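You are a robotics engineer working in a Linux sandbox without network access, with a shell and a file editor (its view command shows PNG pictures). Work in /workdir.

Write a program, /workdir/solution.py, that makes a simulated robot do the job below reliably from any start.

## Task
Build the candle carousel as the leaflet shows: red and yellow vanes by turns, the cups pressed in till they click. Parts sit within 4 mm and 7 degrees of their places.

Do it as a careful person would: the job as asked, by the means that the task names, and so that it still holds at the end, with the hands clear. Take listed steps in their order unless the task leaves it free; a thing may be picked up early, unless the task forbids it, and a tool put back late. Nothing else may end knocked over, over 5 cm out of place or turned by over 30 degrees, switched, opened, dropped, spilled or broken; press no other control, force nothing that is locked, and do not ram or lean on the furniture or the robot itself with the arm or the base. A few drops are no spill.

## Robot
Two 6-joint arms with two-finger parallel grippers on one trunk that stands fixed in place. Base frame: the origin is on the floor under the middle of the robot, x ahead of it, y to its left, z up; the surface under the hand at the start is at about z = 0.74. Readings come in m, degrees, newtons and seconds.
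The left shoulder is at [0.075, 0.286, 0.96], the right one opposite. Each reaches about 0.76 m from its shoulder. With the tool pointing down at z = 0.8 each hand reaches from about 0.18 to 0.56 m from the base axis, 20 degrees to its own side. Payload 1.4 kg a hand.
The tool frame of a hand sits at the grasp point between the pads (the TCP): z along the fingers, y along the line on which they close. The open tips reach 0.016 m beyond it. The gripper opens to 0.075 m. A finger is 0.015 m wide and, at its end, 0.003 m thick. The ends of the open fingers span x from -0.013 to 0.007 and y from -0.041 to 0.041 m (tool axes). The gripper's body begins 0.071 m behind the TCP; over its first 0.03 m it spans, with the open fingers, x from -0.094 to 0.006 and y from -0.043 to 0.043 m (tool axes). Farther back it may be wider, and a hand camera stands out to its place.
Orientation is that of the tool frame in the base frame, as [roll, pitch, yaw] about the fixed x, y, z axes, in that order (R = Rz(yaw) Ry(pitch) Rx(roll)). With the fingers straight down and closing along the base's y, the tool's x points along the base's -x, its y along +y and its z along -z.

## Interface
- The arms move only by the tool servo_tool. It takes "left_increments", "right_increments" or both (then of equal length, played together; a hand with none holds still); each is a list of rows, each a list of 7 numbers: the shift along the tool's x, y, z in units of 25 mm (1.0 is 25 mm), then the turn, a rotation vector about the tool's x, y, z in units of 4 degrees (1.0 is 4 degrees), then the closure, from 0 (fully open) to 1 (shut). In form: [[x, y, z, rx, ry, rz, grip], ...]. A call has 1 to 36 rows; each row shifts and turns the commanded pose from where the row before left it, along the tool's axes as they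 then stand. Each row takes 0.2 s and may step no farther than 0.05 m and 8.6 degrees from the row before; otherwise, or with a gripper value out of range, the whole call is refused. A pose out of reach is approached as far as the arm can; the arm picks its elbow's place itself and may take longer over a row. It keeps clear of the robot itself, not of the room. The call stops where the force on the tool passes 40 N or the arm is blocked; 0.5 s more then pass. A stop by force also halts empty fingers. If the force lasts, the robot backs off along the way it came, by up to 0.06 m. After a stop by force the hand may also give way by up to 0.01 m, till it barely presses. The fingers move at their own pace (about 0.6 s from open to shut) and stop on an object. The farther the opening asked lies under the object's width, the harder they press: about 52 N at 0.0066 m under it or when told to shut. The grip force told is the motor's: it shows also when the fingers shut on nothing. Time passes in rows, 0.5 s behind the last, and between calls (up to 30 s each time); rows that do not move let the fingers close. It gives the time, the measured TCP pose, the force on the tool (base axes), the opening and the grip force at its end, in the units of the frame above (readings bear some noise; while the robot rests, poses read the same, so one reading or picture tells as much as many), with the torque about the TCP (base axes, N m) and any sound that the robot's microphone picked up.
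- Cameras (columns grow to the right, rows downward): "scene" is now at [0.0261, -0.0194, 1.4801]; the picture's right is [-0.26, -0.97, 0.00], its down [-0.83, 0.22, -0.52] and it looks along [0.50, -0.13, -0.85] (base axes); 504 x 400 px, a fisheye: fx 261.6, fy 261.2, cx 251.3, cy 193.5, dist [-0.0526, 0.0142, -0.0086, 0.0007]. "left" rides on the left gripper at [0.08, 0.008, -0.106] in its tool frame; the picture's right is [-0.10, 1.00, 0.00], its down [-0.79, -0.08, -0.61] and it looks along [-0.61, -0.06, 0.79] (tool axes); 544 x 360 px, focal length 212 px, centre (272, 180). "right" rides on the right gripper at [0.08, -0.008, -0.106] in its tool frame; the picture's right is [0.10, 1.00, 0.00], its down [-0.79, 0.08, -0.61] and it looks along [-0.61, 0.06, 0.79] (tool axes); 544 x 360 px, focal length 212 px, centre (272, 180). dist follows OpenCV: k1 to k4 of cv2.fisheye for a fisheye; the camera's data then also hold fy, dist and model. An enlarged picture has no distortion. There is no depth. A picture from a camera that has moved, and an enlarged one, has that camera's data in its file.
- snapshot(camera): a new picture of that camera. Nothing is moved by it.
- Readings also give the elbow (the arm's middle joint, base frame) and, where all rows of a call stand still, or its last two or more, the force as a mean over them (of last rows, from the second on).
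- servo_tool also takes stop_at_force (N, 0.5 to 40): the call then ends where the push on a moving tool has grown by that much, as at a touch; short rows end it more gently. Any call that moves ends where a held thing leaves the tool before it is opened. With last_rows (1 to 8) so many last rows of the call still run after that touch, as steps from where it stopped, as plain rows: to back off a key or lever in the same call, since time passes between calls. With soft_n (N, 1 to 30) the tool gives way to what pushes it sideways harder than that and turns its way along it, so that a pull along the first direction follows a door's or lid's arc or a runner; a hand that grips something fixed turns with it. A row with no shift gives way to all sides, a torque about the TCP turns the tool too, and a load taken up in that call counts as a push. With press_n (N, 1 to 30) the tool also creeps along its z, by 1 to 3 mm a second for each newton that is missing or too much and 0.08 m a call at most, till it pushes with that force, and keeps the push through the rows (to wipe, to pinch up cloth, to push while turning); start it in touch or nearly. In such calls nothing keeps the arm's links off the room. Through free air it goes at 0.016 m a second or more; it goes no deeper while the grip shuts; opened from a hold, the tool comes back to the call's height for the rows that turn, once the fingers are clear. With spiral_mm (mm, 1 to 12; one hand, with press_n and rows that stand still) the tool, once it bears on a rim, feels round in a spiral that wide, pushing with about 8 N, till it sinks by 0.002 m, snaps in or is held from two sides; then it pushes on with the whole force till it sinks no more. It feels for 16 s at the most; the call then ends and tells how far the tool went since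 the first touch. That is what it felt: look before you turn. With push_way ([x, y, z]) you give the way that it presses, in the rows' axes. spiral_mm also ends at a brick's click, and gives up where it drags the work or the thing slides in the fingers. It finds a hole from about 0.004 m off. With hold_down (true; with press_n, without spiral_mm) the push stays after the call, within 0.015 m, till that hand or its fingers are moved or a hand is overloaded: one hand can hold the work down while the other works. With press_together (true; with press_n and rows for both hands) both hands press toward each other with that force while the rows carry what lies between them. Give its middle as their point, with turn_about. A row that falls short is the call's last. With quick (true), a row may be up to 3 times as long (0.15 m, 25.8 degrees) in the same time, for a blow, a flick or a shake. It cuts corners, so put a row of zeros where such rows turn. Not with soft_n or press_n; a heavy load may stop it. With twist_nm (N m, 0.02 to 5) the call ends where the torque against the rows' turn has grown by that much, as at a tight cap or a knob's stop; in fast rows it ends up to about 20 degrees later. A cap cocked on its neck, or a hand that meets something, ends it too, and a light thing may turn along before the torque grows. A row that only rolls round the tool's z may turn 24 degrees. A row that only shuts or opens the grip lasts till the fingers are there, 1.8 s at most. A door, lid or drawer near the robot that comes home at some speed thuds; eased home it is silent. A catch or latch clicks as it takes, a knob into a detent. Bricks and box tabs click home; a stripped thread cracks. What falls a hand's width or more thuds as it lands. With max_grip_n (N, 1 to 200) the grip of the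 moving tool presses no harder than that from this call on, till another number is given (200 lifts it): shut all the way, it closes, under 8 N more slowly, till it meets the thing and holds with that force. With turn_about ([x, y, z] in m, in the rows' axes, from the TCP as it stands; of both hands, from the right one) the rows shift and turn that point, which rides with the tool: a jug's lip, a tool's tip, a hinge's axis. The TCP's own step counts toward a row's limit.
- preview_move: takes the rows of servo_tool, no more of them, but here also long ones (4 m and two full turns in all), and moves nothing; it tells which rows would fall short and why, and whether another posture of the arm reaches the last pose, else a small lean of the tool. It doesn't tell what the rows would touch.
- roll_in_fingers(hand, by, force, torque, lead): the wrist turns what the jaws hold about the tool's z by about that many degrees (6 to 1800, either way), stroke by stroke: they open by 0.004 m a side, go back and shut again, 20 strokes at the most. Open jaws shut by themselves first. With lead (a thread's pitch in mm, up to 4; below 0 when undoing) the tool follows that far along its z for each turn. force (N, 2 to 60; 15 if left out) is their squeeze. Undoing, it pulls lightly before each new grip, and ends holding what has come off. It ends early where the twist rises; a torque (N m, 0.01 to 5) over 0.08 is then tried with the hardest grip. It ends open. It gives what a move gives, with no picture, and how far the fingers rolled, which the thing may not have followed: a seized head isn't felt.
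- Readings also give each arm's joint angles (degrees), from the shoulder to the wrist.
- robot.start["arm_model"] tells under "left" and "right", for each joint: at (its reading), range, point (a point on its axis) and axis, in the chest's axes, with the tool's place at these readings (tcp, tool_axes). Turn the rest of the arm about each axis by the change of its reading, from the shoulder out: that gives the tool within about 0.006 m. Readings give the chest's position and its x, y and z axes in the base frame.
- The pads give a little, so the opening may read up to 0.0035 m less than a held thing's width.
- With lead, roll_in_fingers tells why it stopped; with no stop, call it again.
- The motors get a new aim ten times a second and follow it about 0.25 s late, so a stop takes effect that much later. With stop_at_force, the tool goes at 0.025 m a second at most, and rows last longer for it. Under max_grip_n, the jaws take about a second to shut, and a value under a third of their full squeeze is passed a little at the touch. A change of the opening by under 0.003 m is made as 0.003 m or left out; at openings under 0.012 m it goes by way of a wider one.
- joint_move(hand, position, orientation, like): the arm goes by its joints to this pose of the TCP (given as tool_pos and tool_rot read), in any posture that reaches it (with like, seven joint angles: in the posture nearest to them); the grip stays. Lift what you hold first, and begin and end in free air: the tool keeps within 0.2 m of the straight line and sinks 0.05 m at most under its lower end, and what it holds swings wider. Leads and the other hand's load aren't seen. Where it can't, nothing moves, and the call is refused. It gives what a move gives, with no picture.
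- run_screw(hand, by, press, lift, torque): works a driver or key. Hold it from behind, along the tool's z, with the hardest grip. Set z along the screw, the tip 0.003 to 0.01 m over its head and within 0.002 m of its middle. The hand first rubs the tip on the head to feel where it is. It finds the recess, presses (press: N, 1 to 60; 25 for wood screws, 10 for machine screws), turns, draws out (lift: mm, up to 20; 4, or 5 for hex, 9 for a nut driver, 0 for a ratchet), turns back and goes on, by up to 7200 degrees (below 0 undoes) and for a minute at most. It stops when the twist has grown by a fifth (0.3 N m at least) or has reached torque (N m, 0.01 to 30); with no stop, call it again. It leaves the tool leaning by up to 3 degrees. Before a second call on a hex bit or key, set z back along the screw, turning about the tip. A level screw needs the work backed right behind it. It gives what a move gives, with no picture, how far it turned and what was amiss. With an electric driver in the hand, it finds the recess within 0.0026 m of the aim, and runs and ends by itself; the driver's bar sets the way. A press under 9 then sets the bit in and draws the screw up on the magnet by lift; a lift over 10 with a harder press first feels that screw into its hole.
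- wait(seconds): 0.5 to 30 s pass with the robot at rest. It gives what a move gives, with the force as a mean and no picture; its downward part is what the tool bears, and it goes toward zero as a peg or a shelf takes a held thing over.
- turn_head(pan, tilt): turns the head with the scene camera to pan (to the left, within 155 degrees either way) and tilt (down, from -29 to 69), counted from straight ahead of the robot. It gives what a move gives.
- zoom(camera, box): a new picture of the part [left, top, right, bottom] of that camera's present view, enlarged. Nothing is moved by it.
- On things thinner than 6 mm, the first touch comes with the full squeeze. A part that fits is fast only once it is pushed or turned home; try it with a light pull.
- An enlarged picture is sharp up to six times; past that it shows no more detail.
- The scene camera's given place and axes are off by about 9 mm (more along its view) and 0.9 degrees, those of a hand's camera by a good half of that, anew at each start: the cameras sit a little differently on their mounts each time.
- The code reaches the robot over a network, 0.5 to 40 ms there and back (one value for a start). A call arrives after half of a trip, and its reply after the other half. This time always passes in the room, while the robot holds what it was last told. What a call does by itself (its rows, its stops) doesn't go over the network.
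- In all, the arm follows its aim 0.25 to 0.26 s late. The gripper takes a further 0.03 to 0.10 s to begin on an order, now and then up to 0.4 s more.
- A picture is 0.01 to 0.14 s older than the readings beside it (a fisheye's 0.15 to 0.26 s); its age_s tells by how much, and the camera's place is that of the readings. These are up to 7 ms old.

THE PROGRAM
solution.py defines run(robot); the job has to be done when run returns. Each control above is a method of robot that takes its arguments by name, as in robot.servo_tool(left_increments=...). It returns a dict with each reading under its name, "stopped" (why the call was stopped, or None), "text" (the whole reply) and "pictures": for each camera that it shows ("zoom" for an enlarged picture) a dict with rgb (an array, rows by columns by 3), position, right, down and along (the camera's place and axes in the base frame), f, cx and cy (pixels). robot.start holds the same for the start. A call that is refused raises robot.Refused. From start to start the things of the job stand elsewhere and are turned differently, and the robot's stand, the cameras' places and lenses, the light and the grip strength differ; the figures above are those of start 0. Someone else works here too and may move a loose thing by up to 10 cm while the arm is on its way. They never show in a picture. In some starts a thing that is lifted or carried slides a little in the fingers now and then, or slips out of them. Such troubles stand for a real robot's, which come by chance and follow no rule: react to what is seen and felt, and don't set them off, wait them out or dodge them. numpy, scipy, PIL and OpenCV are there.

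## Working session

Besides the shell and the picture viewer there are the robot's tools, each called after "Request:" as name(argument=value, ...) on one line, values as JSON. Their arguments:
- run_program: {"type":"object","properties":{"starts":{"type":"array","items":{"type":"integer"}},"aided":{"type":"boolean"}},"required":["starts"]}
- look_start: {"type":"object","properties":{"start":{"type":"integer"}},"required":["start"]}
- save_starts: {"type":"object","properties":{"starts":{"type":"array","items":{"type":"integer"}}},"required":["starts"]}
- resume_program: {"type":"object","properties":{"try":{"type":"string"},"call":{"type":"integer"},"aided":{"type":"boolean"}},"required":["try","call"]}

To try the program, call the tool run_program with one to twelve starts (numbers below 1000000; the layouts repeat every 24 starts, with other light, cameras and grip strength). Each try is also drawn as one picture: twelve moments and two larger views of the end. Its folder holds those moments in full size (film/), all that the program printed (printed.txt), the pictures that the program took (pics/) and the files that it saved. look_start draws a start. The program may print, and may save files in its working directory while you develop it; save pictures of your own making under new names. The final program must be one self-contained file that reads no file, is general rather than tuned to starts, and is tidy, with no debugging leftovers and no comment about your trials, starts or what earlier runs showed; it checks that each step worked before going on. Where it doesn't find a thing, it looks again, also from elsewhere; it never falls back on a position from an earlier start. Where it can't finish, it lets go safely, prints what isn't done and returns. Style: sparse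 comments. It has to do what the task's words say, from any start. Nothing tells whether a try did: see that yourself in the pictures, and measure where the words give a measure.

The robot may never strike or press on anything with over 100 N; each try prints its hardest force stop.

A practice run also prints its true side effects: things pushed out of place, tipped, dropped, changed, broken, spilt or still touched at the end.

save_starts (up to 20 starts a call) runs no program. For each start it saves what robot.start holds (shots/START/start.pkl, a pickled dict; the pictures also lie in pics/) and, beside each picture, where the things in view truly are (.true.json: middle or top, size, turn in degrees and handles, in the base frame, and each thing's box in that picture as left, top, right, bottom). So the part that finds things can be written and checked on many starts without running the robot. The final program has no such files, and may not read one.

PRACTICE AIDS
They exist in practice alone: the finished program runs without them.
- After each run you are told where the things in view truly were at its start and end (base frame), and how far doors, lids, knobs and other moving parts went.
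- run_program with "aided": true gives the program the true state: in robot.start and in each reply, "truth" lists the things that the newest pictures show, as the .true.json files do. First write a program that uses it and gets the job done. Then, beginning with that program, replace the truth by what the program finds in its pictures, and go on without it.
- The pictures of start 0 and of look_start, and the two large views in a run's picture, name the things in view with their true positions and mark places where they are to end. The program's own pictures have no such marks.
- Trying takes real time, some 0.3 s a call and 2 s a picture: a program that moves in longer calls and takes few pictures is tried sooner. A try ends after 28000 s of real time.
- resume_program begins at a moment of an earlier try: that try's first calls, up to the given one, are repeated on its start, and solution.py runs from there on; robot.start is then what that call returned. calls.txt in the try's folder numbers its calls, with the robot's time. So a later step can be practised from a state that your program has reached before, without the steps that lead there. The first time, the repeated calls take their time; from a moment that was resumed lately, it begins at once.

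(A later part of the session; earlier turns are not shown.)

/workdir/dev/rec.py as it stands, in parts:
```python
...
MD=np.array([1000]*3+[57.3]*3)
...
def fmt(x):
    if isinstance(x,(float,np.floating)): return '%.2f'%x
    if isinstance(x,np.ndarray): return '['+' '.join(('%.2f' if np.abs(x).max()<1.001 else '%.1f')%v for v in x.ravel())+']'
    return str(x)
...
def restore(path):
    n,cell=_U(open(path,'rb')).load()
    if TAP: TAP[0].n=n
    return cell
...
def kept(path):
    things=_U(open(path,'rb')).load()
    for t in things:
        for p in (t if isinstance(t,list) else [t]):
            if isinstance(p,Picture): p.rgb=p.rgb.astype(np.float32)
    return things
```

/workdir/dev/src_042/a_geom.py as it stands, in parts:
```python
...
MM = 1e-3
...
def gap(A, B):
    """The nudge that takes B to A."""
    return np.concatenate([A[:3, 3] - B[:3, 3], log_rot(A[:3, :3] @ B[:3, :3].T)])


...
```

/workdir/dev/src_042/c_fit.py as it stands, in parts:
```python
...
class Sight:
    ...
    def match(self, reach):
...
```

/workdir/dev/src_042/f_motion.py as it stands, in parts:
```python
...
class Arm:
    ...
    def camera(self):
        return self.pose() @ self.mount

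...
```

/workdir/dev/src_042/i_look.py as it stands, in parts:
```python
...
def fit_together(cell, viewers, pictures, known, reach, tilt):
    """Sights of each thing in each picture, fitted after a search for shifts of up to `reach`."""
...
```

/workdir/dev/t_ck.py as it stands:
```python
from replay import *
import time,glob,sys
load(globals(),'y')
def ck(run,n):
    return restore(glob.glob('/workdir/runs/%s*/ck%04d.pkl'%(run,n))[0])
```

View /tmp/m.png

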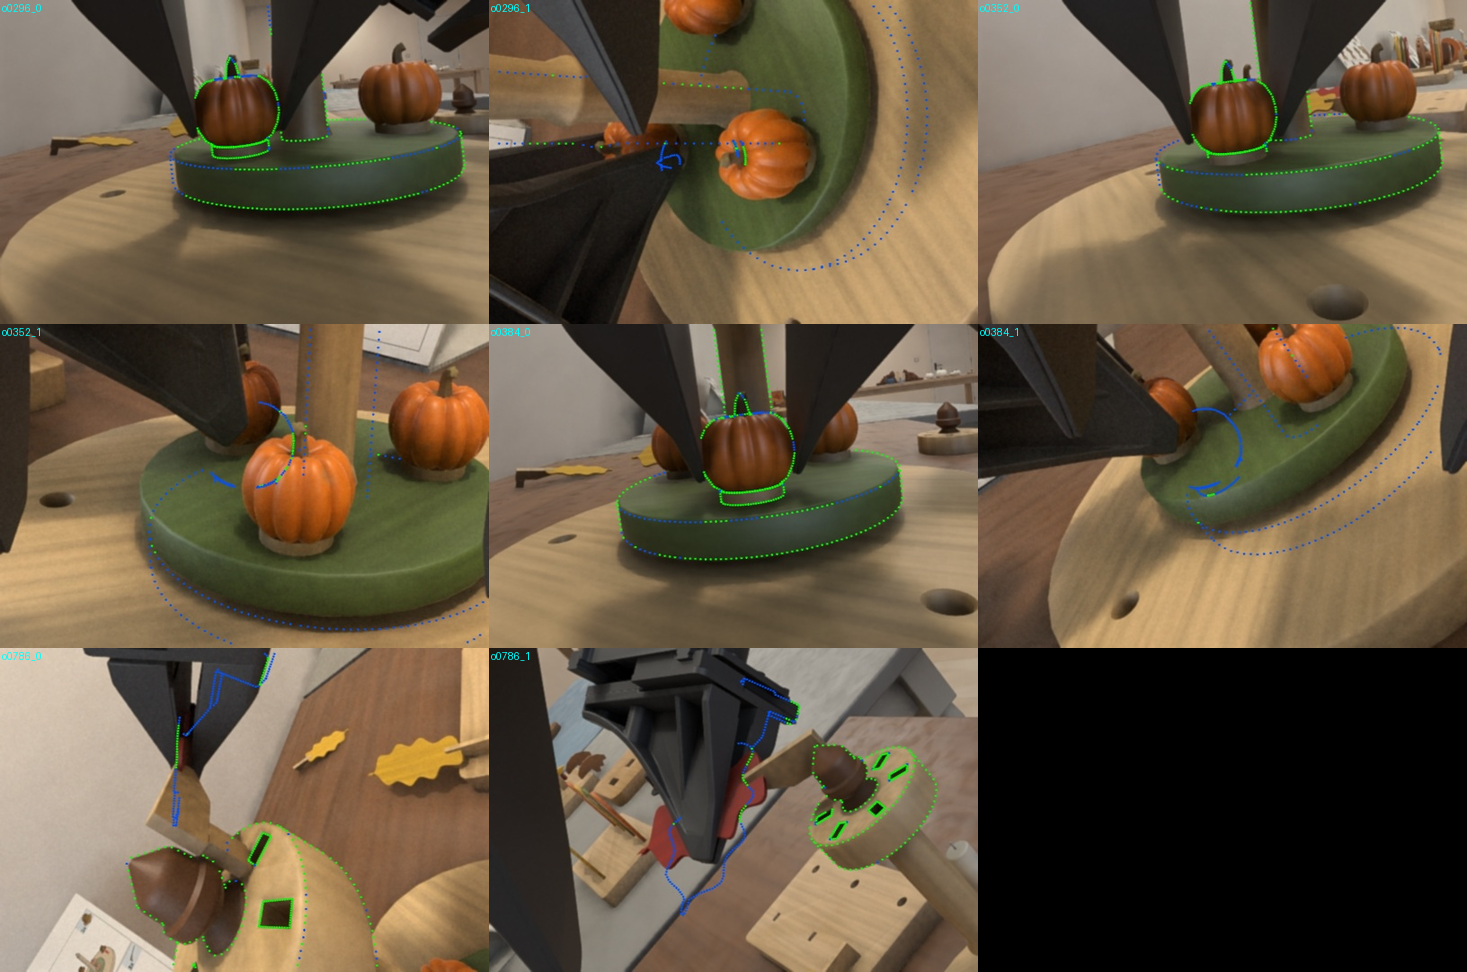

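```bash
cd /workdir/dev && cat t_obs.py; cat replay.py | head -30; cat ../src/c_fit.py
```

```text
from world import *
import world as W,glob,collections,sys
part=int(sys.argv[1]); out=[]
for f in sorted(glob.glob('/workdir/runs/%s*/k*_observe.pkl'%(sys.argv[2] if len(sys.argv)>2 else '02[346]')))[part::2]:
    cell,viewers,known,focus,pics=kept(f)
    if cell.head: cell.head.load=None
    for v,p in zip(viewers,pics): v.picture=lambda focus,p=p:p
    got=[]; W.note=lambda *a,**k: got.append(a); t=time.process_time()
    held=[t_.state for t_ in known]
    s=observe(cell,viewers,known,focus); a=got[-1]
    out.append((f.split('/')[3]+':'+f.split('/')[4][1:5],a[1],held,s,a[3],a[4],a[5],a[6],a[7:-2],a[-1],time.process_time()-t))
pickle.dump(out,open('/tmp/obs%d.pkl'%part,'wb'))
from tools import *
class Replay:
    """offline robot: zooms come from the recording with the nearest box, else are resampled from the tiles"""
    def __init__(s,d):
        s.start=d['start']; s.d=d; s.Z=[(np.array(l[1]['box']),p[1]) for l,p in zip([l for l in d['L'] if l[0]=='zoom'],[p for p in d['P'] if 'dist' not in p[1]]) if l[1]['camera']=='scene']
        s.state=[l[2] for l in d['L'] if l[0]=='turn_head'][0]; s.full=[p[1] for p in d['P'] if 'dist' in p[1]][0]; s.n=0
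    def servo_tool(s,**k): return s.state
    def turn_head(s,**k): return s.state
    def snapshot(s,**k): return {'pictures':{'scene':s.full}}
    def zoom(s,camera,box):
        b=np.array(box); s.n+=1
        def cost(z):
            c=z[0]; m=(b[:2]+b[2:])/2; out=max(0,*(c[:2]-m+min(22,(b[2]-b[0])/2.5)),*(m-c[2:]+min(22,(b[2]-b[0])/2.5)))
            return out*10+abs((c[2]-c[0])-(b[2]-b[0]))*.5+.1*np.abs(c-b).max()
        return {'pictures':{'zoom':min(s.Z,key=cost)[1]}}
def truths(d): return list({(t['name'],tuple(t['centre'])):t for p in d['P'] for t in p[3] or []}.values())


# ---------------------------------------------------------------- fitting shapes to pictures

class Picture:
    """A picture without distortion; an enlarged one is turned against its camera, whose given pose is `whole`."""

    def __init__(self, data, gains=(1, 1, 1), whole=None):
        self.rgb = cv2.GaussianBlur(np.asarray(data["rgb"], np.float32), (0, 0), 0.8) * np.float32(gains)
        self.f, self.centre = data["f"], np.array([data["cx"], data["cy"]]) - 0.5
        self.size = np.array(self.rgb.shape[1::-1])
        self.told = camera_pose(data)
        self.turned = np.eye(4) if whole is None else frame(R=whole[:3, :3].T @ self.told[:3, :3])

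    def project(self, P):
        return P[..., :2] / np.maximum(P[..., 2:], 1e-3) * self.f + self.centre

    def holds(self, u, margin=3):
        return ((u > margin) & (u < self.size - 1 - margin)).all(-1)

    def sample(self, u, image=None):
        u = np.float32(u)
        return cv2.remap(self.rgb if image is None else image, u[..., 0], u[..., 1], cv2.INTER_LINEAR,
                         borderMode=cv2.BORDER_REPLICATE)


def lens_of(data):
    return {**data, "rgb": None, "size": np.array(data["rgb"].shape[1::-1], float)}


def camera_pose(data):
    axes = np.array([data["right"], data["down"], data["along"]], float).T
    return frame(data["position"], Rotation.from_matrix(axes).as_matrix())


class Guess:
    """A pose being estimated, with what was known of it before; without that it is fixed."""

    def __init__(self, pose, known=None, favour=0.0, holder=None):
        self.pose, self.prior, self.known = pose.copy(), pose.copy(), known
        self.favour, self.holder = favour, holder
        self.covariance = np.zeros((6, 6))


class Sight:
    """One shape, at `seat` on the body, in one picture; `screens` are the things that may hide it."""

    def __init__(self, picture, camera, shape, body, screens=(), count=220, seat=np.eye(4)):
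        self.picture, self.camera, self.shape, self.body = picture, camera, shape, body
        self.screens, self.count, self.seat = screens, count, seat
        self.points = np.zeros((0, 3))
        self.score = self.gain = 0.0

    def lens(self):
        return self.camera.pose @ self.picture.turned

    def relative(self):
        return inv(self.lens()) @ self.body.pose @ self.seat

    def trace(self):
        """Spreads points over the edges that the camera should see."""
        pic, T = self.picture, self.relative()
        eye = inv(T)[:3, 3]
        ends, outward, solid = [], [], []
        for i, s in enumerate(self.shape.drawn):
            keep, out = s.seen_edges(eye)
            ends.append(s.vertices[s.edges[keep]])
            outward.append(out)
            solid.append(np.full(len(keep), i))
        ends, outward, solid = (np.concatenate(x) for x in (ends, outward, solid))
        seen = apply(T, ends)
        u = pic.project(seen)
        step = u[:, 1] - u[:, 0]
        usable = (seen[..., 2] > 0.02).all(1) & (u.max(1) > 0).all(1) & (u.min(1) < pic.size).all(1)
        length = np.linalg.norm(step, axis=1) * usable
        weight = length * np.array([3.0 if s.paint == "hole" else 1.0 for s in self.shape.drawn])[solid]
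        total = np.cumsum(weight)
        self.spacing = max(2.0, total[-1] / self.count)
        at = np.arange(self.spacing / 2, total[-1], self.spacing)
        k = np.searchsorted(total, at)
        t = (1 - (total[k] - at) / weight[k])[:, None]
        P = ends[k, 0] * (1 - t) + ends[k, 1] * t
        keep = pic.holds(pic.project(apply(T, P)))
        keep[keep] = ~self.shape.blocks(eye, P[keep])
        self.unscreened = int(keep.sum())
        world = apply(self.body.pose @ self.seat, P)
        for screen in self.screens:
            if keep.any():
                back = inv(screen.pose)
                keep[keep] = ~screen.shape.blocks(apply(back, self.camera.pose[:3, 3]), apply(back, world[keep]),
                                                  2 * MM, -0.4 * MM)
        k = k[keep]
        self.points, self.solid = P[keep], solid[k]
        self.rough = np.array([s.rough for s in self.shape.drawn])[self.solid]
        normal = unit(step[k][:, ::-1] * [1, -1])
        self.pixels = pic.project(apply(T, self.points))
        side = ((pic.project(apply(T, self.points + 1e-4 * outward[k])) - self.pixels) * normal).sum(1)
        self.normal = normal * np.where(side < 0, -1, 1)[:, None]
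        self.rim = np.abs(outward[k]).sum(1) > 0

    def strength(self, reach):
        """How much each place along each point's normal looks like that point's edge."""
        steps = np.arange(-reach - 3, reach + 4)
        line = self.pixels[:, None] + self.normal[:, None] * steps[:, None]
        aside = 1.5 * self.normal[:, None, ::-1] * [1, -1]
        colour = (self.picture.sample(line - aside) + self.picture.sample(line) + self.picture.sample(line + aside)) / 3
        slope = (colour[:, 4:-2] - colour[:, 2:-4]) / 2
        grey = slope.mean(-1)
        size = np.sqrt(grey ** 2 + 2 * ((slope - grey[..., None]) ** 2).sum(-1))
        inner, outer = colour[:, :-6], colour[:, 6:]
        contrast = size / (1.5 + 0.012 * (inner + outer).mean(-1))
        trust = np.ones_like(size)
        for i in np.unique(self.solid):
            m = self.solid == i
            trust[m] = plausible(self.shape.drawn[i].paint, inner[m], outer[m], self.rim[m, None])
        return size, trust * contrast ** 2 / (1 + contrast ** 2)

    def match(self, reach):
        self.trace()
        if not len(self.points):
            return
        size, quality = self.strength(reach)
        a, b, c = size[:, :-2], size[:, 1:-1], size[:, 2:]
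        quality = quality[:, 1:-1] * ((b >= a) & (b > c)) * (0.6 + 0.4 * b / (size.max(1, keepdims=True) + 1e-6))
        offset = np.arange(1 - reach, reach) + 0.5 * (a - c) / np.minimum(a - 2 * b + c, -1e-6)
        best = np.argsort(-quality, axis=1)[:, :4]
        self.quality = np.take_along_axis(quality, best, 1)
        self.offset = np.take_along_axis(offset, best, 1) * (self.quality > 0)

    def doubtful(self):
        """Whether enough is in view to tell that the shape, or the holes in it, don't fit."""
        if len(self.points) <= 20:
            return False
        holes = self.support[self.solid >= len(self.shape.solids)]
        return self.score < 0.4 or len(holes) > 10 and holes.mean() < 0.3

    def pull(self, sigma):
        """Residuals in pixels, their weights, and how they change with a nudge of the body or the camera."""
        X = apply(self.relative(), self.points)
        miss = self.offset - ((self.picture.project(X) - self.pixels) * self.normal).sum(1)[:, None]
        scale = self.picture.f / X[:, 2]
        rough = ((self.rough + 0.1 * MM) * scale)[:, None]
        like = self.quality * np.exp(-0.5 * miss ** 2 / (sigma ** 2 + rough ** 2))
        total = like.sum(1) + 1e-9
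        self.support = (self.quality * np.exp(-0.5 * miss ** 2 / (1.4 ** 2 + rough ** 2))).max(1)
        self.score = float(self.support.mean())
        self.gain = (self.score + self.body.favour - 0.35) * len(X) * self.spacing
        grad = np.c_[self.normal, -(self.normal * X[:, :2]).sum(1) / X[:, 2]] * scale[:, None]
        grad = grad @ self.lens()[:3, :3].T
        lever = apply(self.seat, self.points) @ self.body.pose[:3, :3].T
        sight = X @ self.lens()[:3, :3].T
        noise = 0.6 ** 2 + (self.rough * scale) ** 2 + (0.25 * sigma) ** 2
        weight = total / (total + 0.15) / noise * min(1.0, 50 / len(X), self.spacing / 8)
        return (like * miss).sum(1) / total, weight, np.c_[grad, cross(lever, grad)], -np.c_[grad, cross(sight, grad)]


def adjust(sights, reaches=(12, 6, 4)):
    """Moves the free poses until the shapes' edges lie on the pictures' edges."""
    free = list({id(g): g for s in sights for g in (s.camera, s.body) if g.known is not None}.values())
    slot = {id(g): slice(6 * i, 6 * i + 6) for i, g in enumerate(free)}
    for reach in reaches:
        for s in sights:
            s.match(reach)
            s.score = s.gain = 0.0
        for sigma in np.maximum(1.0, reach * np.array([0.5, 0.35, 0.25, 0.2])):
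            H, b = np.zeros((6 * len(free),) * 2), np.zeros(6 * len(free))
            for g in free:
                H[slot[id(g)], slot[id(g)]] += g.known
                b[slot[id(g)]] += g.known @ gap(g.prior, g.pose)
            for s in sights:
                if len(s.points):
                    residual, weight, by_body, by_camera = s.pull(sigma)
                    J = np.zeros((len(residual), len(b)))
                    for g, part in ((s.body, by_body), (s.camera, by_camera)):
                        if g.known is not None:
                            J[:, slot[id(g)]] += part
                    H += J.T @ (J * weight[:, None])
                    b += J.T @ (residual * weight)
            covariance = np.linalg.inv(H)
            step = covariance @ b
            for g in free:
                g.pose = nudge(g.pose, step[slot[id(g)]])
                g.covariance = covariance[slot[id(g)], slot[id(g)]]


def slide(sight, reach):
    """The shift in pixels that best lays the shape's edges on the picture, by trying all up to `reach`."""
    sight.trace()
    if len(sight.points) < 10:
        return np.zeros(2)
    pic = sight.picture
    shrink = max(1, int(np.ceil(reach / 16)))
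    small = cv2.GaussianBlur(pic.rgb, (0, 0), 0.7 * shrink)
    ticks = np.arange(-reach, reach + 1, shrink)
    shifts = np.stack(np.meshgrid(ticks, ticks), -1).reshape(-1, 2)
    m = slice(None, None, max(1, len(sight.points) // 100))
    at = sight.pixels[m, None] + shifts
    out = sight.normal[m, None] * (1 + shrink)
    inner, outer = pic.sample(at - out, small), pic.sample(at + out, small)
    contrast = np.linalg.norm(inner - outer, axis=-1) / (12 + 0.12 * (inner + outer).mean(-1))
    quality = contrast ** 2 / (1 + contrast ** 2)
    solid, rim = sight.solid[m], sight.rim[m]
    for i in np.unique(solid):
        k = solid == i
        quality[k] *= plausible(sight.shape.drawn[i].paint, inner[k], outer[k], rim[k, None])
    total = np.where(pic.holds(at), quality, 0.2).mean(0) * (1 - 0.05 * (shifts ** 2).sum(1) / reach ** 2)
    return shifts[np.argmax(total)].astype(float)


def snap_to(sight, reach, mover, level=False):
    """Moves the body or the camera by the best shift, across the line of sight or on the level."""
    du = slide(sight, reach)
    if len(sight.points):
        depth = apply(sight.relative(), sight.points)[:, 2].mean()
        d = sight.lens()[:3, :2] @ du * depth / sight.picture.f
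        ray = unit(apply(sight.body.pose @ sight.seat, sight.points.mean(0)) - sight.camera.pose[:3, 3])
        if level and ray[2] < -0.45:
            d = d - ray * d[2] / ray[2]
        mover.pose = shift(*(d if mover is sight.body else -d)) @ mover.pose
```

```bash
cd /workdir/dev && cat world.py | head -20; cat ed.py; cat > t_hard.py <<'E'
import re,glob
out=[]
for f in sorted(glob.glob('/workdir/runs/042_*/log.txt')):
    for l in open(f):
        m=re.match(r"(\d+) \S+ observe \[(.*?)\] \[(.*?)\] (\d+) (-?\d+) \[(.*?)\]",l)
        if m:
            s=[float(x) for x in m[3].split()]; marks=[float(x) for x in m[6].split()]
            out.append((f.split('/')[3],int(m[1]),m[2],s,int(m[4]),int(m[5]),marks))
print(len(out))
hard=[o for o in out if min(o[3])<0.45]
print(len(hard))
for o in hard: print(*o)
import pickle; pickle.dump(out,open('/tmp/allobs.pkl','wb'))
E
python3 t_hard.py
```

```text
from replay import *
import time
load(globals(),'y')
def world(run):
    """offline cell with the survey done (cached)"""
    d=data(run); c=Cell(Replay(d)); review(c)
    for a in c.arms: a.q=np.array([62.0 * a.side, -12, 0, -20, 0, 0])
    return c
def sub(f,a,b,n=1):
    import glob
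    f=glob.glob('/workdir/src/%s_*.py'%f)[0] if len(f)==1 else f
    s=open(f).read(); assert a in s,(f,a); open(f,'w').write(s.replace(a,b) if n==0 else s.replace(a,b,n))
def block(f,start,end,new):
    """replace from `start` up to (not including) `end`; end=None: to the file's end"""
    import glob
    f=glob.glob('/workdir/src/%s_*.py'%f)[0] if len(f)==1 else f
    s=open(f).read(); i=s.index(start); j=len(s) if end is None else s.index(end,i+1); open(f,'w').write(s[:i]+new+s[j:])
876
32
042_start48 836 'hub', 'yellow vane' [0.59, 0.43] 0 0 [0.6, 0.66, 0.64, 0.41]
042_start48 951 'hub', 'yellow vane' [0.36, 0.69] 0 0 [0.3, 0.72, 0.51, 0.71]
042_start49 681 'red vane' [0.41] 0 0 [0.5, 0.31]
042_start51 311 'turntable', 'pumpkin' [0.37, 0.59] 0 0 [0.34, 0.61, 0.46, 0.67]
042_start52 1080 'hub', 'yellow vane' [0.56, 0.41] 0 0 [0.53, 0.62, 0.7, 0.38]
042_start55 388 'turntable', 'pumpkin' [0.44, 0.61] 0 0 [0.47, 0.69, 0.44, 0.57]
042_start59 285 'turntable', 'pumpkin' [0.44, 0.7] 0 0 [0.38, 0.72, 0.56, 0.79]
042_start61 267 'turntable', 'pumpkin' [0.44, 0.65] 0 0 [0.39, 0.65, 0.55, 0.74]
042_start63 208 'turntable', 'pumpkin' [0.44, 0.61] 0 0 [0.47, 0.59, 0.45, 0.77]
042_start65 280 'turntable', 'pumpkin' [0.44, 0.66] 0 0 [0.39, 0.68, 0.51, 0.78]
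042_start65 988 'hub', 'yellow vane' [0.44, 0.64] 0 0 [0.2, 0.65, 0.62, 0.7]
042_start65 1079 'hub', 'yellow vane' [0.44, 0.7] 0 0 [0.42, 0.75, 0.56, 0.74]
042_start91 227 'turntable', 'pumpkin' [0.42, 0.62] 0 0 [0.4, 0.63, 0.47, 0.75]
042_start91 279 'turntable', 'pumpkin' [0.3, 0.5] 0 0 [0.54, 0.7, 0.1, 0.09]
042_start91 285 'turntable', 'pumpkin' [0.3, 0.51] 0 0 [0.53, 0.7, 0.1, 0.15]
042_start91 296 'turntable', 'pumpkin' [0.29, 0.47] 0 0 [0.46, 0.62, 0.09, 0.16]
042_start91 352 'turntable', 'pumpkin' [0.27, 0.47] 0 0 [0.45, 0.66, 0.07, 0.21]
042_start91 371 'turntable', 'pumpkin' [0.4, 0.6] 15 -14 [0.5, 0.61, 0.32, 0.64]
042_start91 375 'turntable', 'pumpkin' [0.4, 0.63] 12 0 [0.51, 0.63, 0.32, 0.69]
042_start91 384 'turntable', 'pumpkin' [0.26, 0.41] 0 0 [0.46, 0.64, 0.05, 0.05]
042_start91 414 'turntable', 'pumpkin' [0.43, 0.67] 12 0 [0.45, 0.74, 0.45, 0.59]
042_start91 451 'base', 'cup' [0.39, 0.45] 0 0 [0.64, 0.74, 0.14, 0.1]
042_start91 492 'base', 'cup' [0.47, 0.44] 0 0 [0.84, 0.72, 0.16, 0.11]
042_start91 658 'cup', 'candle' [0.59, 0.38] 15 -14 [0.64, 0.31, 0.6, 0.54]
042_start91 786 'hub', 'red vane' [0.76, 0.14] 15 52 [0.76, 0.16, 0.81, 0.14]
042_start91 788 'red vane' [0.12] 15 52 [0.07, 0.22]
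042_start91 816 'red vane' [0.33] 0 0 [0.28, 0.44]
042_start91 926 'red vane' [0.42] 12 0 [0.32, 0.56]
042_start91 938 'red vane' [0.4] 0 0 [0.46, 0.31]
042_start91 1220 'hub', 'red vane' [0.37, 0.45] 0 0 [0.72, 0.68, 0.1, 0.09]
042_start91 1226 'hub', 'red vane' [0.37, 0.44] 0 0 [0.67, 0.66, 0.1, 0.11]
042_start91 1326 'yellow vane' [0.4] 12 0 [0.39, 0.49]
```

```bash
cd /workdir/dev && cat > t_var.py <<'E'
from world import *
import world as W,glob,sys
def trial(run,n,trials,sp=None):
    f=glob.glob('/workdir/runs/%s/k%04d_observe.pkl'%(run,n))[0]
    cell,viewers,known,focus,pics=kept(f)
    if cell.head: cell.head.load=None
    print(run,n,[getattr(v,'hand','head') for v in viewers],[t.name for t in known])
    for reach,tilt in trials:
        s=fit_together(cell,viewers,pics,known,reach*MM,tilt)
        print('  ',reach,tilt,fmt(np.array([x.score for x in s])),'%.0f'%sum(x.gain for x in s),'cam',fmt(gap(s[-1].camera.pose,s[-1].camera.prior)*MD),*[fmt(gap(x.body.pose,t.pose)*MD) for x,t in zip(s,known)])
if __name__=='__main__':
    for n in (279,296,352,384,451,1220): trial('042_start91',n,[(0,0),(12,0),(20,0),(30,0)])
    for n in (786,788): trial('042_start91',n,[(0,0),(12,0),(25,0)]+[(15,t) for t in (-8,8,-14,14,-22,22,-30,30,-40,40,-52,52,-65,65)])
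E
OMP_NUM_THREADS=1 python3 t_var.py; python3 - <<'E'
import sys; sys.path.insert(0,'/workdir/dev')
import os; os.chdir('/workdir/dev')
from t_ck import *
for r in sorted(glob.glob('/workdir/runs/042_*')):
    f=sorted(glob.glob(r+'/ck*.pkl'))[0]; c=restore(f)
    for a in c.arms: print(r[-7:],a.hand[0],fmt(a.model.errors))
E
```

```text
042_start91 279 ['left', 'right'] ['turntable', 'pumpkin']
   0 0 [0.54 0.70 0.10 0.09] -142 cam [-3.3 0.5 2.5 0.1 -0.2 0.1] [-1.8 1.2 1.7 -0.5 0.9 -1.0] [-0.5 1.7 0.3 -0.9 0.2 0.1]
   12 0 [0.54 0.26 0.18 0.15] -204 cam [-1.5 4.5 3.5 -0.2 -0.2 0.1] [-1.7 1.5 1.8 -0.4 0.6 -0.4] [-2.2 1.5 -3.3 -0.4 -0.6 -3.6]
   20 0 [0.53 0.70 0.59 0.59] 831 cam [-11.3 2.0 -9.8 -0.8 2.0 0.3] [-1.7 1.5 1.8 -0.4 0.4 0.2] [-0.36 0.17 -0.05 -0.51 0.60 0.12]
   30 0 [0.53 0.70 0.59 0.59] 831 cam [-11.3 1.9 -9.8 -0.8 2.0 0.3] [-1.7 1.5 1.8 -0.4 0.4 0.2] [-0.36 0.16 -0.04 -0.57 0.61 0.14]
042_start91 296 ['left', 'right'] ['turntable', 'pumpkin']
   0 0 [0.46 0.62 0.09 0.16] -188 cam [-0.3 2.0 -0.9 -0.3 -0.1 0.2] [0.6 1.9 -0.3 -0.0 -0.3 0.5] [0.2 -0.7 0.5 -1.3 0.1 0.2]
   12 0 [0.46 0.15 0.23 0.41] -134 cam [-9.4 2.2 -4.5 -0.2 1.3 0.5] [-0.0 0.2 -0.5 -0.4 -0.3 1.2] [7.1 3.5 7.0 -0.9 -5.5 5.4]
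   20 0 [0.45 0.52 0.54 0.66] 490 cam [-11.3 2.5 -9.6 -0.8 1.8 0.6] [0.23 0.76 -0.45 -0.26 -0.23 -0.45] [2.5 0.8 1.0 -2.3 -3.4 0.2]
   30 0 [0.46 0.60 0.54 0.70] 538 cam [-11.1 2.0 -9.3 -0.9 1.9 0.7] [-0.01 0.17 -0.54 -0.33 -0.18 -0.41] [0.0 0.7 0.8 -1.9 0.3 0.3]
042_start91 352 ['left', 'right'] ['turntable', 'pumpkin']
   0 0 [0.45 0.66 0.07 0.21] -117 cam [-0.81 0.81 -0.92 -0.15 0.02 0.15] [-0.73 0.99 -0.79 -0.39 -0.89 -0.26] [-0.53 0.72 -0.08 0.99 0.43 -0.25]
   12 0 [0.44 0.16 0.18 0.66] -171 cam [-4.1 -4.4 -4.6 -0.7 0.6 -0.1] [-0.9 1.8 -0.7 -0.1 -0.9 0.8] [1.5 3.3 4.0 1.0 -1.7 2.6]
   20 0 [0.47 0.65 0.49 0.59] 498 cam [-5.1 -6.2 -9.6 -0.7 0.4 -0.2] [-0.8 0.4 -1.0 -0.6 -0.5 -0.4] [-0.00 0.41 0.13 -0.02 -0.63 -0.15]
   30 0 [0.45 0.13 0.50 0.18] 242 cam [-5.6 -6.0 -10.3 -0.5 0.3 -0.2] [-0.83 0.80 -0.89 -0.53 -0.64 -0.41] [-4.8 5.2 -11.2 5.3 5.7 0.0]
042_start91 384 ['left', 'right'] ['turntable', 'pumpkin']
   0 0 [0.46 0.64 0.05 0.05] -139 cam [-4.2 -1.0 2.4 0.5 -0.2 -0.1] [0.2 -0.4 -0.6 -1.3 0.1 2.9] [0.2 0.2 -0.4 2.7 -0.2 -0.1]
   12 0 [0.46 0.16 0.21 0.68] -69 cam [-3.2 -5.4 -7.5 -0.1 1.2 -0.6] [0.1 -0.1 -0.5 -1.2 -0.0 3.9] [3.7 -1.1 3.9 0.3 -3.9 1.1]
   20 0 [0.45 0.65 0.54 0.66] 515 cam [-7.2 -7.5 -11.4 -0.2 1.1 -0.3] [0.2 0.0 -0.5 -1.2 0.2 2.6] [0.4 -1.4 -0.5 1.3 -0.2 -0.1]
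   30 0 [0.45 0.65 0.54 0.66] 514 cam [-7.2 -7.5 -11.5 -0.2 1.1 -0.3] [0.2 0.0 -0.5 -1.2 0.2 2.6] [0.4 -1.4 -0.5 1.2 -0.2 -0.1]
042_start91 451 ['left', 'right'] ['base', 'cup']
   0 0 [0.64 0.74 0.14 0.10] 328 cam [-3.0 -2.3 1.1 0.3 0.1 -0.3] [1.3 1.8 -0.7 0.1 -0.2 0.7] [0.11 -0.25 -0.12 0.11 0.11 0.73]
   12 0 [0.60 0.23 0.29 0.69] 335 cam [0.4 -7.9 -7.6 -0.6 -0.1 0.4] [0.7 0.6 -1.3 -0.3 -0.4 0.7] [4.5 2.5 8.8 0.4 -2.8 2.9]
   20 0 [0.63 0.72 0.70 0.69] 1219 cam [-4.6 -8.3 -12.7 -0.6 0.5 -0.4] [1.2 2.0 -0.5 0.1 -0.1 0.4] [0.2 0.1 0.1 0.1 -0.1 -1.5]
   30 0 [0.63 0.73 0.70 0.69] 1221 cam [-4.6 -8.3 -12.8 -0.6 0.5 -0.4] [1.2 2.0 -0.5 0.1 -0.1 0.4] [0.2 0.1 0.1 0.1 -0.1 -1.4]
042_start91 1220 ['left', 'right'] ['hub', 'red vane']
   0 0 [0.72 0.68 0.10 0.10] 334 cam [0.5 -1.3 0.8 -0.2 -0.1 0.0] [-1.8 -0.1 -0.8 -0.4 -0.5 0.2] [0.16 0.01 -0.21 0.77 0.36 0.85]
   12 0 [0.72 0.19 0.18 0.15] 120 cam [-5.1 -1.1 3.8 0.1 0.6 0.8] [-1.6 -0.1 -0.9 -0.1 -0.9 0.5] [-9.5 1.0 -4.6 -2.7 5.4 3.1]
   20 0 [0.72 0.66 0.61 0.56] 1139 cam [2.8 2.1 -13.3 -0.5 0.8 -0.8] [-1.6 -0.1 -0.9 -0.2 -0.8 0.4] [0.05 -0.27 -0.16 -0.61 -0.59 0.20]
   30 0 [0.72 0.66 0.61 0.55] 1138 cam [2.9 2.1 -13.3 -0.5 0.8 -0.8] [-1.6 -0.1 -0.9 -0.2 -0.8 0.4] [0.06 -0.28 -0.16 -0.62 -0.59 0.16]
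042_start91 786 ['right', 'left'] ['hub', 'red vane']
   0 0 [0.16 0.39 0.80 0.12] 259 cam [-1.6 0.3 2.1 -0.2 -0.1 0.0] [-0.9 -0.4 4.7 -0.2 0.0 -0.2] [-0.2 0.1 0.5 0.3 -2.1 -2.6]
   12 0 [0.18 0.12 0.80 0.23] 346 cam [1.0 6.0 0.6 0.1 -0.2 0.0] [2.8 9.2 2.7 0.2 -0.1 -0.1] [-2.2 5.8 -7.6 5.0 -6.9 4.1]
   25 0 [0.77 0.63 0.81 0.68] 1863 cam [3.1 -1.6 3.9 -1.1 -0.4 0.3] [6.9 -3.2 11.9 -1.3 -0.3 0.1] [-9.1 -3.2 1.1 -1.4 -0.3 0.7]
   15 -8 [0.77 0.10 0.81 0.18] 1177 cam [2.8 -0.6 4.7 -1.1 -0.5 0.4] [6.8 -3.2 12.0 -1.3 -0.3 0.0] [8.7 4.3 -8.3 -5.5 -3.3 -9.4]
   15 8 [0.76 0.40 0.78 0.50] 1501 cam [3.0 2.8 6.3 -1.0 -0.2 0.7] [6.6 -3.2 12.1 -1.2 -0.0 -0.2] [-9.5 -7.2 1.3 -2.6 -0.7 5.5]
   15 -14 [0.77 0.13 0.81 0.20] 1210 cam [2.5 1.1 4.5 -1.3 -0.7 0.4] [6.9 -3.3 12.0 -1.4 -0.4 -0.2] [6.8 4.7 -7.9 -9.9 -1.4 -12.8]
   15 14 [0.76 0.21 0.80 0.18] 1210 cam [3.5 -3.1 4.3 -0.9 -0.1 0.3] [6.8 -3.1 12.0 -1.1 -0.1 0.1] [2.0 -9.1 4.1 3.0 3.5 10.6]
   15 -22 [0.77 0.11 0.81 0.16] 1188 cam [2.5 0.8 4.5 -1.3 -0.7 0.4] [7.0 -3.3 11.9 -1.4 -0.4 -0.2] [18.5 7.1 -13.7 -12.3 -6.1 -20.2]
   15 22 [0.77 0.08 0.82 0.17] 1143 cam [3.2 -0.6 4.7 -1.0 -0.4 0.4] [6.8 -3.2 12.0 -1.3 -0.3 0.0] [-16.3 -14.8 6.1 5.0 5.8 22.6]
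   15 -30 [0.76 0.13 0.81 0.19] 1197 cam [3.2 -1.9 4.6 -0.9 -0.3 0.4] [7.0 -3.2 11.8 -1.2 -0.2 0.0] [19.0 8.6 -12.6 -11.6 -11.1 -25.2]
   15 30 [0.76 0.09 0.80 0.17] 1124 cam [3.6 -3.1 4.5 -0.8 -0.2 0.3] [6.8 -3.1 11.9 -1.1 -0.1 0.1] [-16.8 -26.7 17.8 5.9 12.3 24.1]
   15 -40 [0.77 0.14 0.81 0.16] 1193 cam [3.4 -1.3 4.5 -1.0 -0.3 0.4] [7.0 -3.2 11.9 -1.3 -0.2 -0.0] [28.1 7.9 -15.1 -13.8 -14.6 -32.5]
   15 40 [0.75 0.10 0.81 0.13] 1076 cam [3.1 -1.9 4.5 -1.0 -0.2 0.3] [6.4 -3.1 12.1 -1.2 -0.1 0.2] [-20.2 -34.6 21.7 12.1 15.1 37.0]
   15 -52 [0.76 0.14 0.82 0.08] 1132 cam [2.9 -1.5 4.9 -0.9 -0.3 0.4] [6.8 -3.2 11.9 -1.2 -0.2 0.1] [52.7 -1.7 -10.9 -16.8 -14.8 -48.2]
   15 52 [0.75 0.16 0.81 0.14] 1185 cam [3.2 -0.9 4.4 -1.1 -0.3 0.3] [6.4 -3.1 12.2 -1.2 -0.2 0.1] [-29.0 -47.8 26.7 15.4 17.8 55.2]
   15 -65 [0.77 0.09 0.81 0.14] 1167 cam [3.3 -1.7 4.0 -1.1 -0.5 0.2] [6.8 -3.2 12.0 -1.2 -0.3 -0.0] [71.8 1.1 -26.9 -23.3 -24.6 -57.7]
   15 65 [0.76 0.12 0.81 0.14] 1322 cam [3.4 -2.0 4.6 -0.9 -0.2 0.3] [6.9 -3.2 11.9 -1.2 -0.2 0.1] [-18.0 -59.2 29.2 17.9 18.8 60.1]
042_start91 788 ['right', 'head'] ['red vane']
   0 0 [0.17 0.07] -201 cam [0.87 -0.29 0.60 -0.11 -0.22 -0.07] [1.5 -2.3 0.4 -0.1 0.5 3.1]
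   12 0 [0.09 0.14] -311 cam [-0.5 -1.0 0.4 -0.1 -0.2 -0.3] [-3.1 -3.5 -8.9 -9.1 -6.9 4.6]
   25 0 [0.09 0.14] -319 cam [-0.6 -1.1 0.5 -0.1 -0.2 -0.4] [-3.1 -4.9 -8.6 -11.0 -7.1 5.8]
   15 -8 [0.10 0.12] -318 cam [-0.12 0.04 0.29 0.06 -0.13 0.09] [-5.4 2.6 -11.7 -7.3 -10.5 -3.0]
   15 8 [0.09 0.12] -263 cam [0.92 -0.66 0.90 -0.13 -0.33 -0.12] [-3.6 -8.7 -2.8 0.8 -2.5 7.6]
   15 -14 [0.11 0.12] -302 cam [0.05 -0.04 0.76 0.02 -0.30 0.06] [-4.5 9.2 -13.4 -5.8 -10.6 -7.0]
   15 14 [0.05 0.12] -95 cam [1.0 -0.2 1.0 -0.1 -0.4 -0.0] [2.9 -30.2 -2.3 -3.3 -1.3 19.8]
   15 -22 [0.08 0.10] -322 cam [0.19 0.18 0.56 0.07 -0.30 0.09] [-3.7 18.5 -17.5 -0.7 -12.5 -16.7]
   15 22 [0.05 0.15] -86 cam [0.56 -0.24 0.89 -0.02 -0.34 -0.01] [7.2 -32.0 3.1 -3.0 5.6 23.7]
   15 -30 [0.19 0.18] -222 cam [0.29 -0.95 0.29 -0.24 -0.23 0.03] [-3.6 36.6 -24.0 -14.6 -20.5 -31.2]
   15 30 [0.05 0.15] -89 cam [1.0 0.2 1.3 0.0 -0.5 0.1] [11.4 -29.7 1.4 -1.4 6.5 22.8]
   15 -40 [0.22 0.19] -181 cam [-0.84 -0.01 0.29 -0.07 -0.08 0.13] [0.5 40.0 -28.9 -15.1 -23.7 -37.2]
   15 40 [0.06 0.26] -58 cam [0.15 0.60 0.21 0.14 -0.14 0.14] [20.9 -50.1 22.6 1.7 27.3 38.4]
   15 -52 [0.23 0.32] -82 cam [-0.1 -1.7 0.5 -0.4 -0.2 0.2] [19.4 41.6 -38.1 -10.2 -27.2 -48.7]
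   15 52 [0.07 0.22] -66 cam [-0.05 0.62 0.01 0.12 -0.04 0.16] [31.9 -59.3 21.3 6.0 30.9 47.0]
   15 -65 [0.17 0.52] -9 cam [-0.91 -0.70 0.61 -0.34 -0.27 0.19] [31.9 49.2 -44.9 -5.9 -25.0 -56.8]
   15 65 [0.05 0.35] -46 cam [-0.19 0.29 -0.10 0.10 0.03 -0.01] [46.8 -76.3 12.9 13.2 31.2 67.8]
start48 l [0.4 0.1 -0.4 0.7 -0.1 -3.1 -7.5 -0.3 0.2 0.3 0.1 0.3 -2.2 0.0 -0.1 0.1 -0.1 0.1 0.1 -0.0 0.3]
start48 r [0.7 -0.2 0.3 -2.1 -2.1 -2.4 -9.7 1.3 1.9 -0.3 -0.2 0.4 -2.1 -0.1 -0.1 -0.1 -0.4 0.1 0.1 -0.0 0.2]
start49 l [0.5 0.2 -0.3 -2.6 -1.5 0.6 -17.9 13.4 2.2 0.4 -0.2 0.3 -1.8 -0.2 -1.4 0.1 -0.3 -0.0 0.1 -0.0 0.3]
start49 r [0.1 0.0 0.5 -1.5 -0.5 1.0 -7.0 13.8 1.8 -0.4 -0.4 0.1 -2.2 -0.3 -0.7 -0.3 -0.0 -0.0 0.1 0.0 0.3]
start51 l [-0.0 0.2 0.0 0.1 -0.0 2.7 6.1 8.0 2.6 0.5 -0.1 0.0 -2.5 0.1 0.1 0.2 -0.4 -0.1 0.0 0.0 0.3]
start51 r [-0.2 -0.0 -0.4 -1.3 0.5 0.9 -2.8 8.2 0.1 -0.5 -0.2 -0.1 -2.0 -0.2 -0.4 -0.3 -0.2 -0.0 0.1 -0.0 0.3]
start52 l [0.1 0.1 -0.7 -4.3 -1.6 -1.2 -19.7 4.6 1.6 0.1 -0.1 0.0 -2.7 -0.2 -0.6 0.1 -0.3 0.1 0.2 0.0 0.4]
start52 r [-0.4 0.1 -0.7 0.9 0.1 1.3 -3.4 4.6 -0.7 -0.3 -0.1 -0.2 -1.9 -0.2 -0.3 -0.1 -0.1 -0.0 0.1 -0.0 0.3]
start54 l [0.4 0.2 -0.7 1.9 -1.2 0.8 3.7 14.2 -0.9 0.3 0.3 0.3 -2.0 -0.1 -0.5 0.1 -0.1 -0.0 0.1 -0.1 0.3]
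start54 r [0.3 -0.0 -0.3 0.6 -2.1 -2.5 -0.5 13.6 0.2 -0.2 0.2 0.2 -2.1 0.2 -0.2 -0.2 -0.1 0.1 0.0 -0.0 0.3]
start55 l [-0.1 -0.1 -0.2 -0.6 -0.1 1.3 0.6 -3.6 1.2 0.3 0.0 -0.1 -1.9 0.0 -1.0 0.3 -0.2 -0.0 0.2 0.0 0.2]
start55 r [-0.6 -0.2 0.3 -1.5 0.2 2.7 -8.4 1.2 1.7 -0.2 -0.1 -0.4 -2.2 0.0 -0.4 -0.2 -0.1 -0.1 0.2 0.0 0.3]
start57 l [-0.0 0.1 -0.3 0.2 2.3 -2.6 -4.9 -4.7 0.9 0.4 -0.0 0.0 -1.7 -0.2 -1.4 -0.0 -0.3 0.1 0.2 -0.0 0.3]
start57 r [0.6 0.1 -1.2 -1.2 -1.6 -2.7 -9.3 -0.8 -0.3 -0.4 0.2 0.4 -2.2 0.1 -0.2 -0.2 -0.3 0.1 0.1 -0.1 0.3]
start59 l [0.4 0.0 -0.3 2.3 -1.8 1.9 13.8 11.0 -1.5 0.4 -0.2 0.3 -1.9 -0.3 -0.3 0.2 -0.1 -0.0 0.1 -0.1 0.3]
start59 r [-0.2 0.1 -0.2 -1.6 1.5 3.8 -0.0 8.8 1.4 -0.7 -0.3 -0.1 -1.4 0.1 -0.6 -0.2 -0.4 -0.1 0.1 -0.0 0.3]
start61 l [0.4 0.1 -0.1 0.8 -1.4 1.9 9.4 2.3 -0.2 0.5 -0.6 0.3 -1.9 0.2 0.4 0.0 -0.2 -0.1 0.2 -0.0 0.3]
start61 r [0.3 1.4 -1.2 5.3 -1.2 -0.6 23.9 -1.0 -2.1 -0.5 -0.4 0.2 -1.8 0.6 0.7 -0.2 -0.3 0.0 0.0 -0.1 0.4]
start63 l [0.1 -0.0 0.2 0.8 0.3 -0.5 6.6 -5.8 0.1 0.2 -0.1 0.0 -2.5 -0.0 0.2 0.3 -0.3 0.0 0.0 -0.0 0.3]
start63 r [0.0 -0.1 -0.3 -1.3 0.2 0.5 -1.7 -5.3 0.4 -0.4 -0.1 0.0 -2.1 0.2 -0.8 -0.3 -0.3 -0.0 0.1 -0.0 0.2]
start65 l [-0.5 0.1 0.2 1.1 -1.1 4.5 21.0 -3.6 1.4 0.1 -0.0 -0.3 -2.6 -0.1 0.7 0.2 -0.4 -0.1 0.0 -0.0 0.3]
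start65 r [-0.6 0.4 -0.5 2.7 -1.8 0.7 12.4 -4.4 2.2 -0.4 -0.3 -0.4 -1.7 -0.1 0.0 -0.2 -0.5 -0.0 0.2 0.0 0.2]
start91 l [0.2 0.7 -0.7 3.8 0.5 -0.3 3.6 8.8 0.4 0.3 -0.3 0.1 -2.0 -0.2 0.3 0.2 -0.2 0.0 0.2 -0.1 0.4]
start91 r [-0.3 1.6 -4.8 6.8 0.6 8.2 4.0 18.2 -3.3 -0.2 -1.3 -1.1 -2.3 5.1 -0.8 -0.7 -0.4 -0.1 1.2 0.2 0.5]
```

```bash
cd /workdir && sed -n 1,72p runs/042_start91/calls.txt | cut -c1-140; ls runs/042_start91/pics | head -60
```

```text
1 2.5 s servo_tool
2 5.1 s servo_tool
3 6.3 s turn_head
4 6.3 s snapshot
5 6.3 s zoom
6 6.3 s zoom
7 6.4 s zoom
8 8.5 s zoom
9 9.0 s zoom
10 9.7 s zoom
11 10.4 s zoom
12 11.4 s zoom
13 12.4 s zoom
14 16.4 s zoom
15 19.2 s zoom
16 19.9 s zoom
17 25.0 s servo_tool
18 26.1 s wait
19 26.1 s snapshot
20 30.6 s servo_tool
21 31.6 s wait
22 31.6 s snapshot
23 33.5 s servo_tool
24 34.5 s wait
25 34.6 s snapshot
26 35.5 s servo_tool
27 36.5 s wait
28 36.5 s snapshot
29 40.7 s servo_tool
30 41.7 s wait
31 41.7 s snapshot
32 44.5 s servo_tool
33 45.5 s wait
34 45.5 s snapshot
35 46.9 s servo_tool
36 47.9 s wait
37 47.9 s snapshot
38 54.9 s servo_tool
39 54.9 s zoom
40 54.9 s zoom
41 55.0 s zoom
42 55.2 s zoom
43 59.1 s servo_tool
44 60.1 s wait
45 60.1 s snapshot
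46 64.4 s servo_tool
47 65.4 s wait
48 65.4 s snapshot
49 67.2 s servo_tool
50 68.2 s wait
51 68.2 s snapshot
52 74.3 s servo_tool
53 75.4 s wait
54 75.4 s snapshot
55 76.9 s servo_tool
56 77.9 s wait
57 78.0 s snapshot
58 79.9 s servo_tool
59 80.9 s wait
60 81.0 s snapshot
61 81.9 s servo_tool
62 82.9 s wait
63 82.9 s snapshot
64 91.5 s servo_tool
65 91.5 s zoom
66 91.5 s zoom
67 91.6 s zoom
68 91.9 s zoom
69 93.1 s wait
70 97.1 s servo_tool
71 97.2 s zoom
72 101.0 s servo_tool
000_left.json
000_left.png
000_right.json
000_right.png
000_scene.json
000_scene.png
005_scene.json
005_scene.png
006_zoom.json
006_zoom.png
007_zoom.json
007_zoom.png
008_zoom.json
008_zoom.png
009_zoom.json
009_zoom.png
010_zoom.json
010_zoom.png
011_zoom.json
011_zoom.png
012_zoom.json
012_zoom.png
013_zoom.json
013_zoom.png
015_zoom.json
015_zoom.png
016_zoom.json
016_zoom.png
018_zoom.json
018_zoom.png
019_zoom.json
019_zoom.png
023_left.json
023_left.png
027_left.json
027_left.png
030_left.json
030_left.png
034_left.json
034_left.png
038_left.json
038_left.png
041_left.json
041_left.png
045_left.json
045_left.png
048_zoom.json
048_zoom.png
049_zoom.json
049_zoom.png
050_zoom.json
050_zoom.png
051_zoom.json
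051_zoom.png
055_right.json
055_right.png
059_right.json
059_right.png
062_right.json
062_right.png
```

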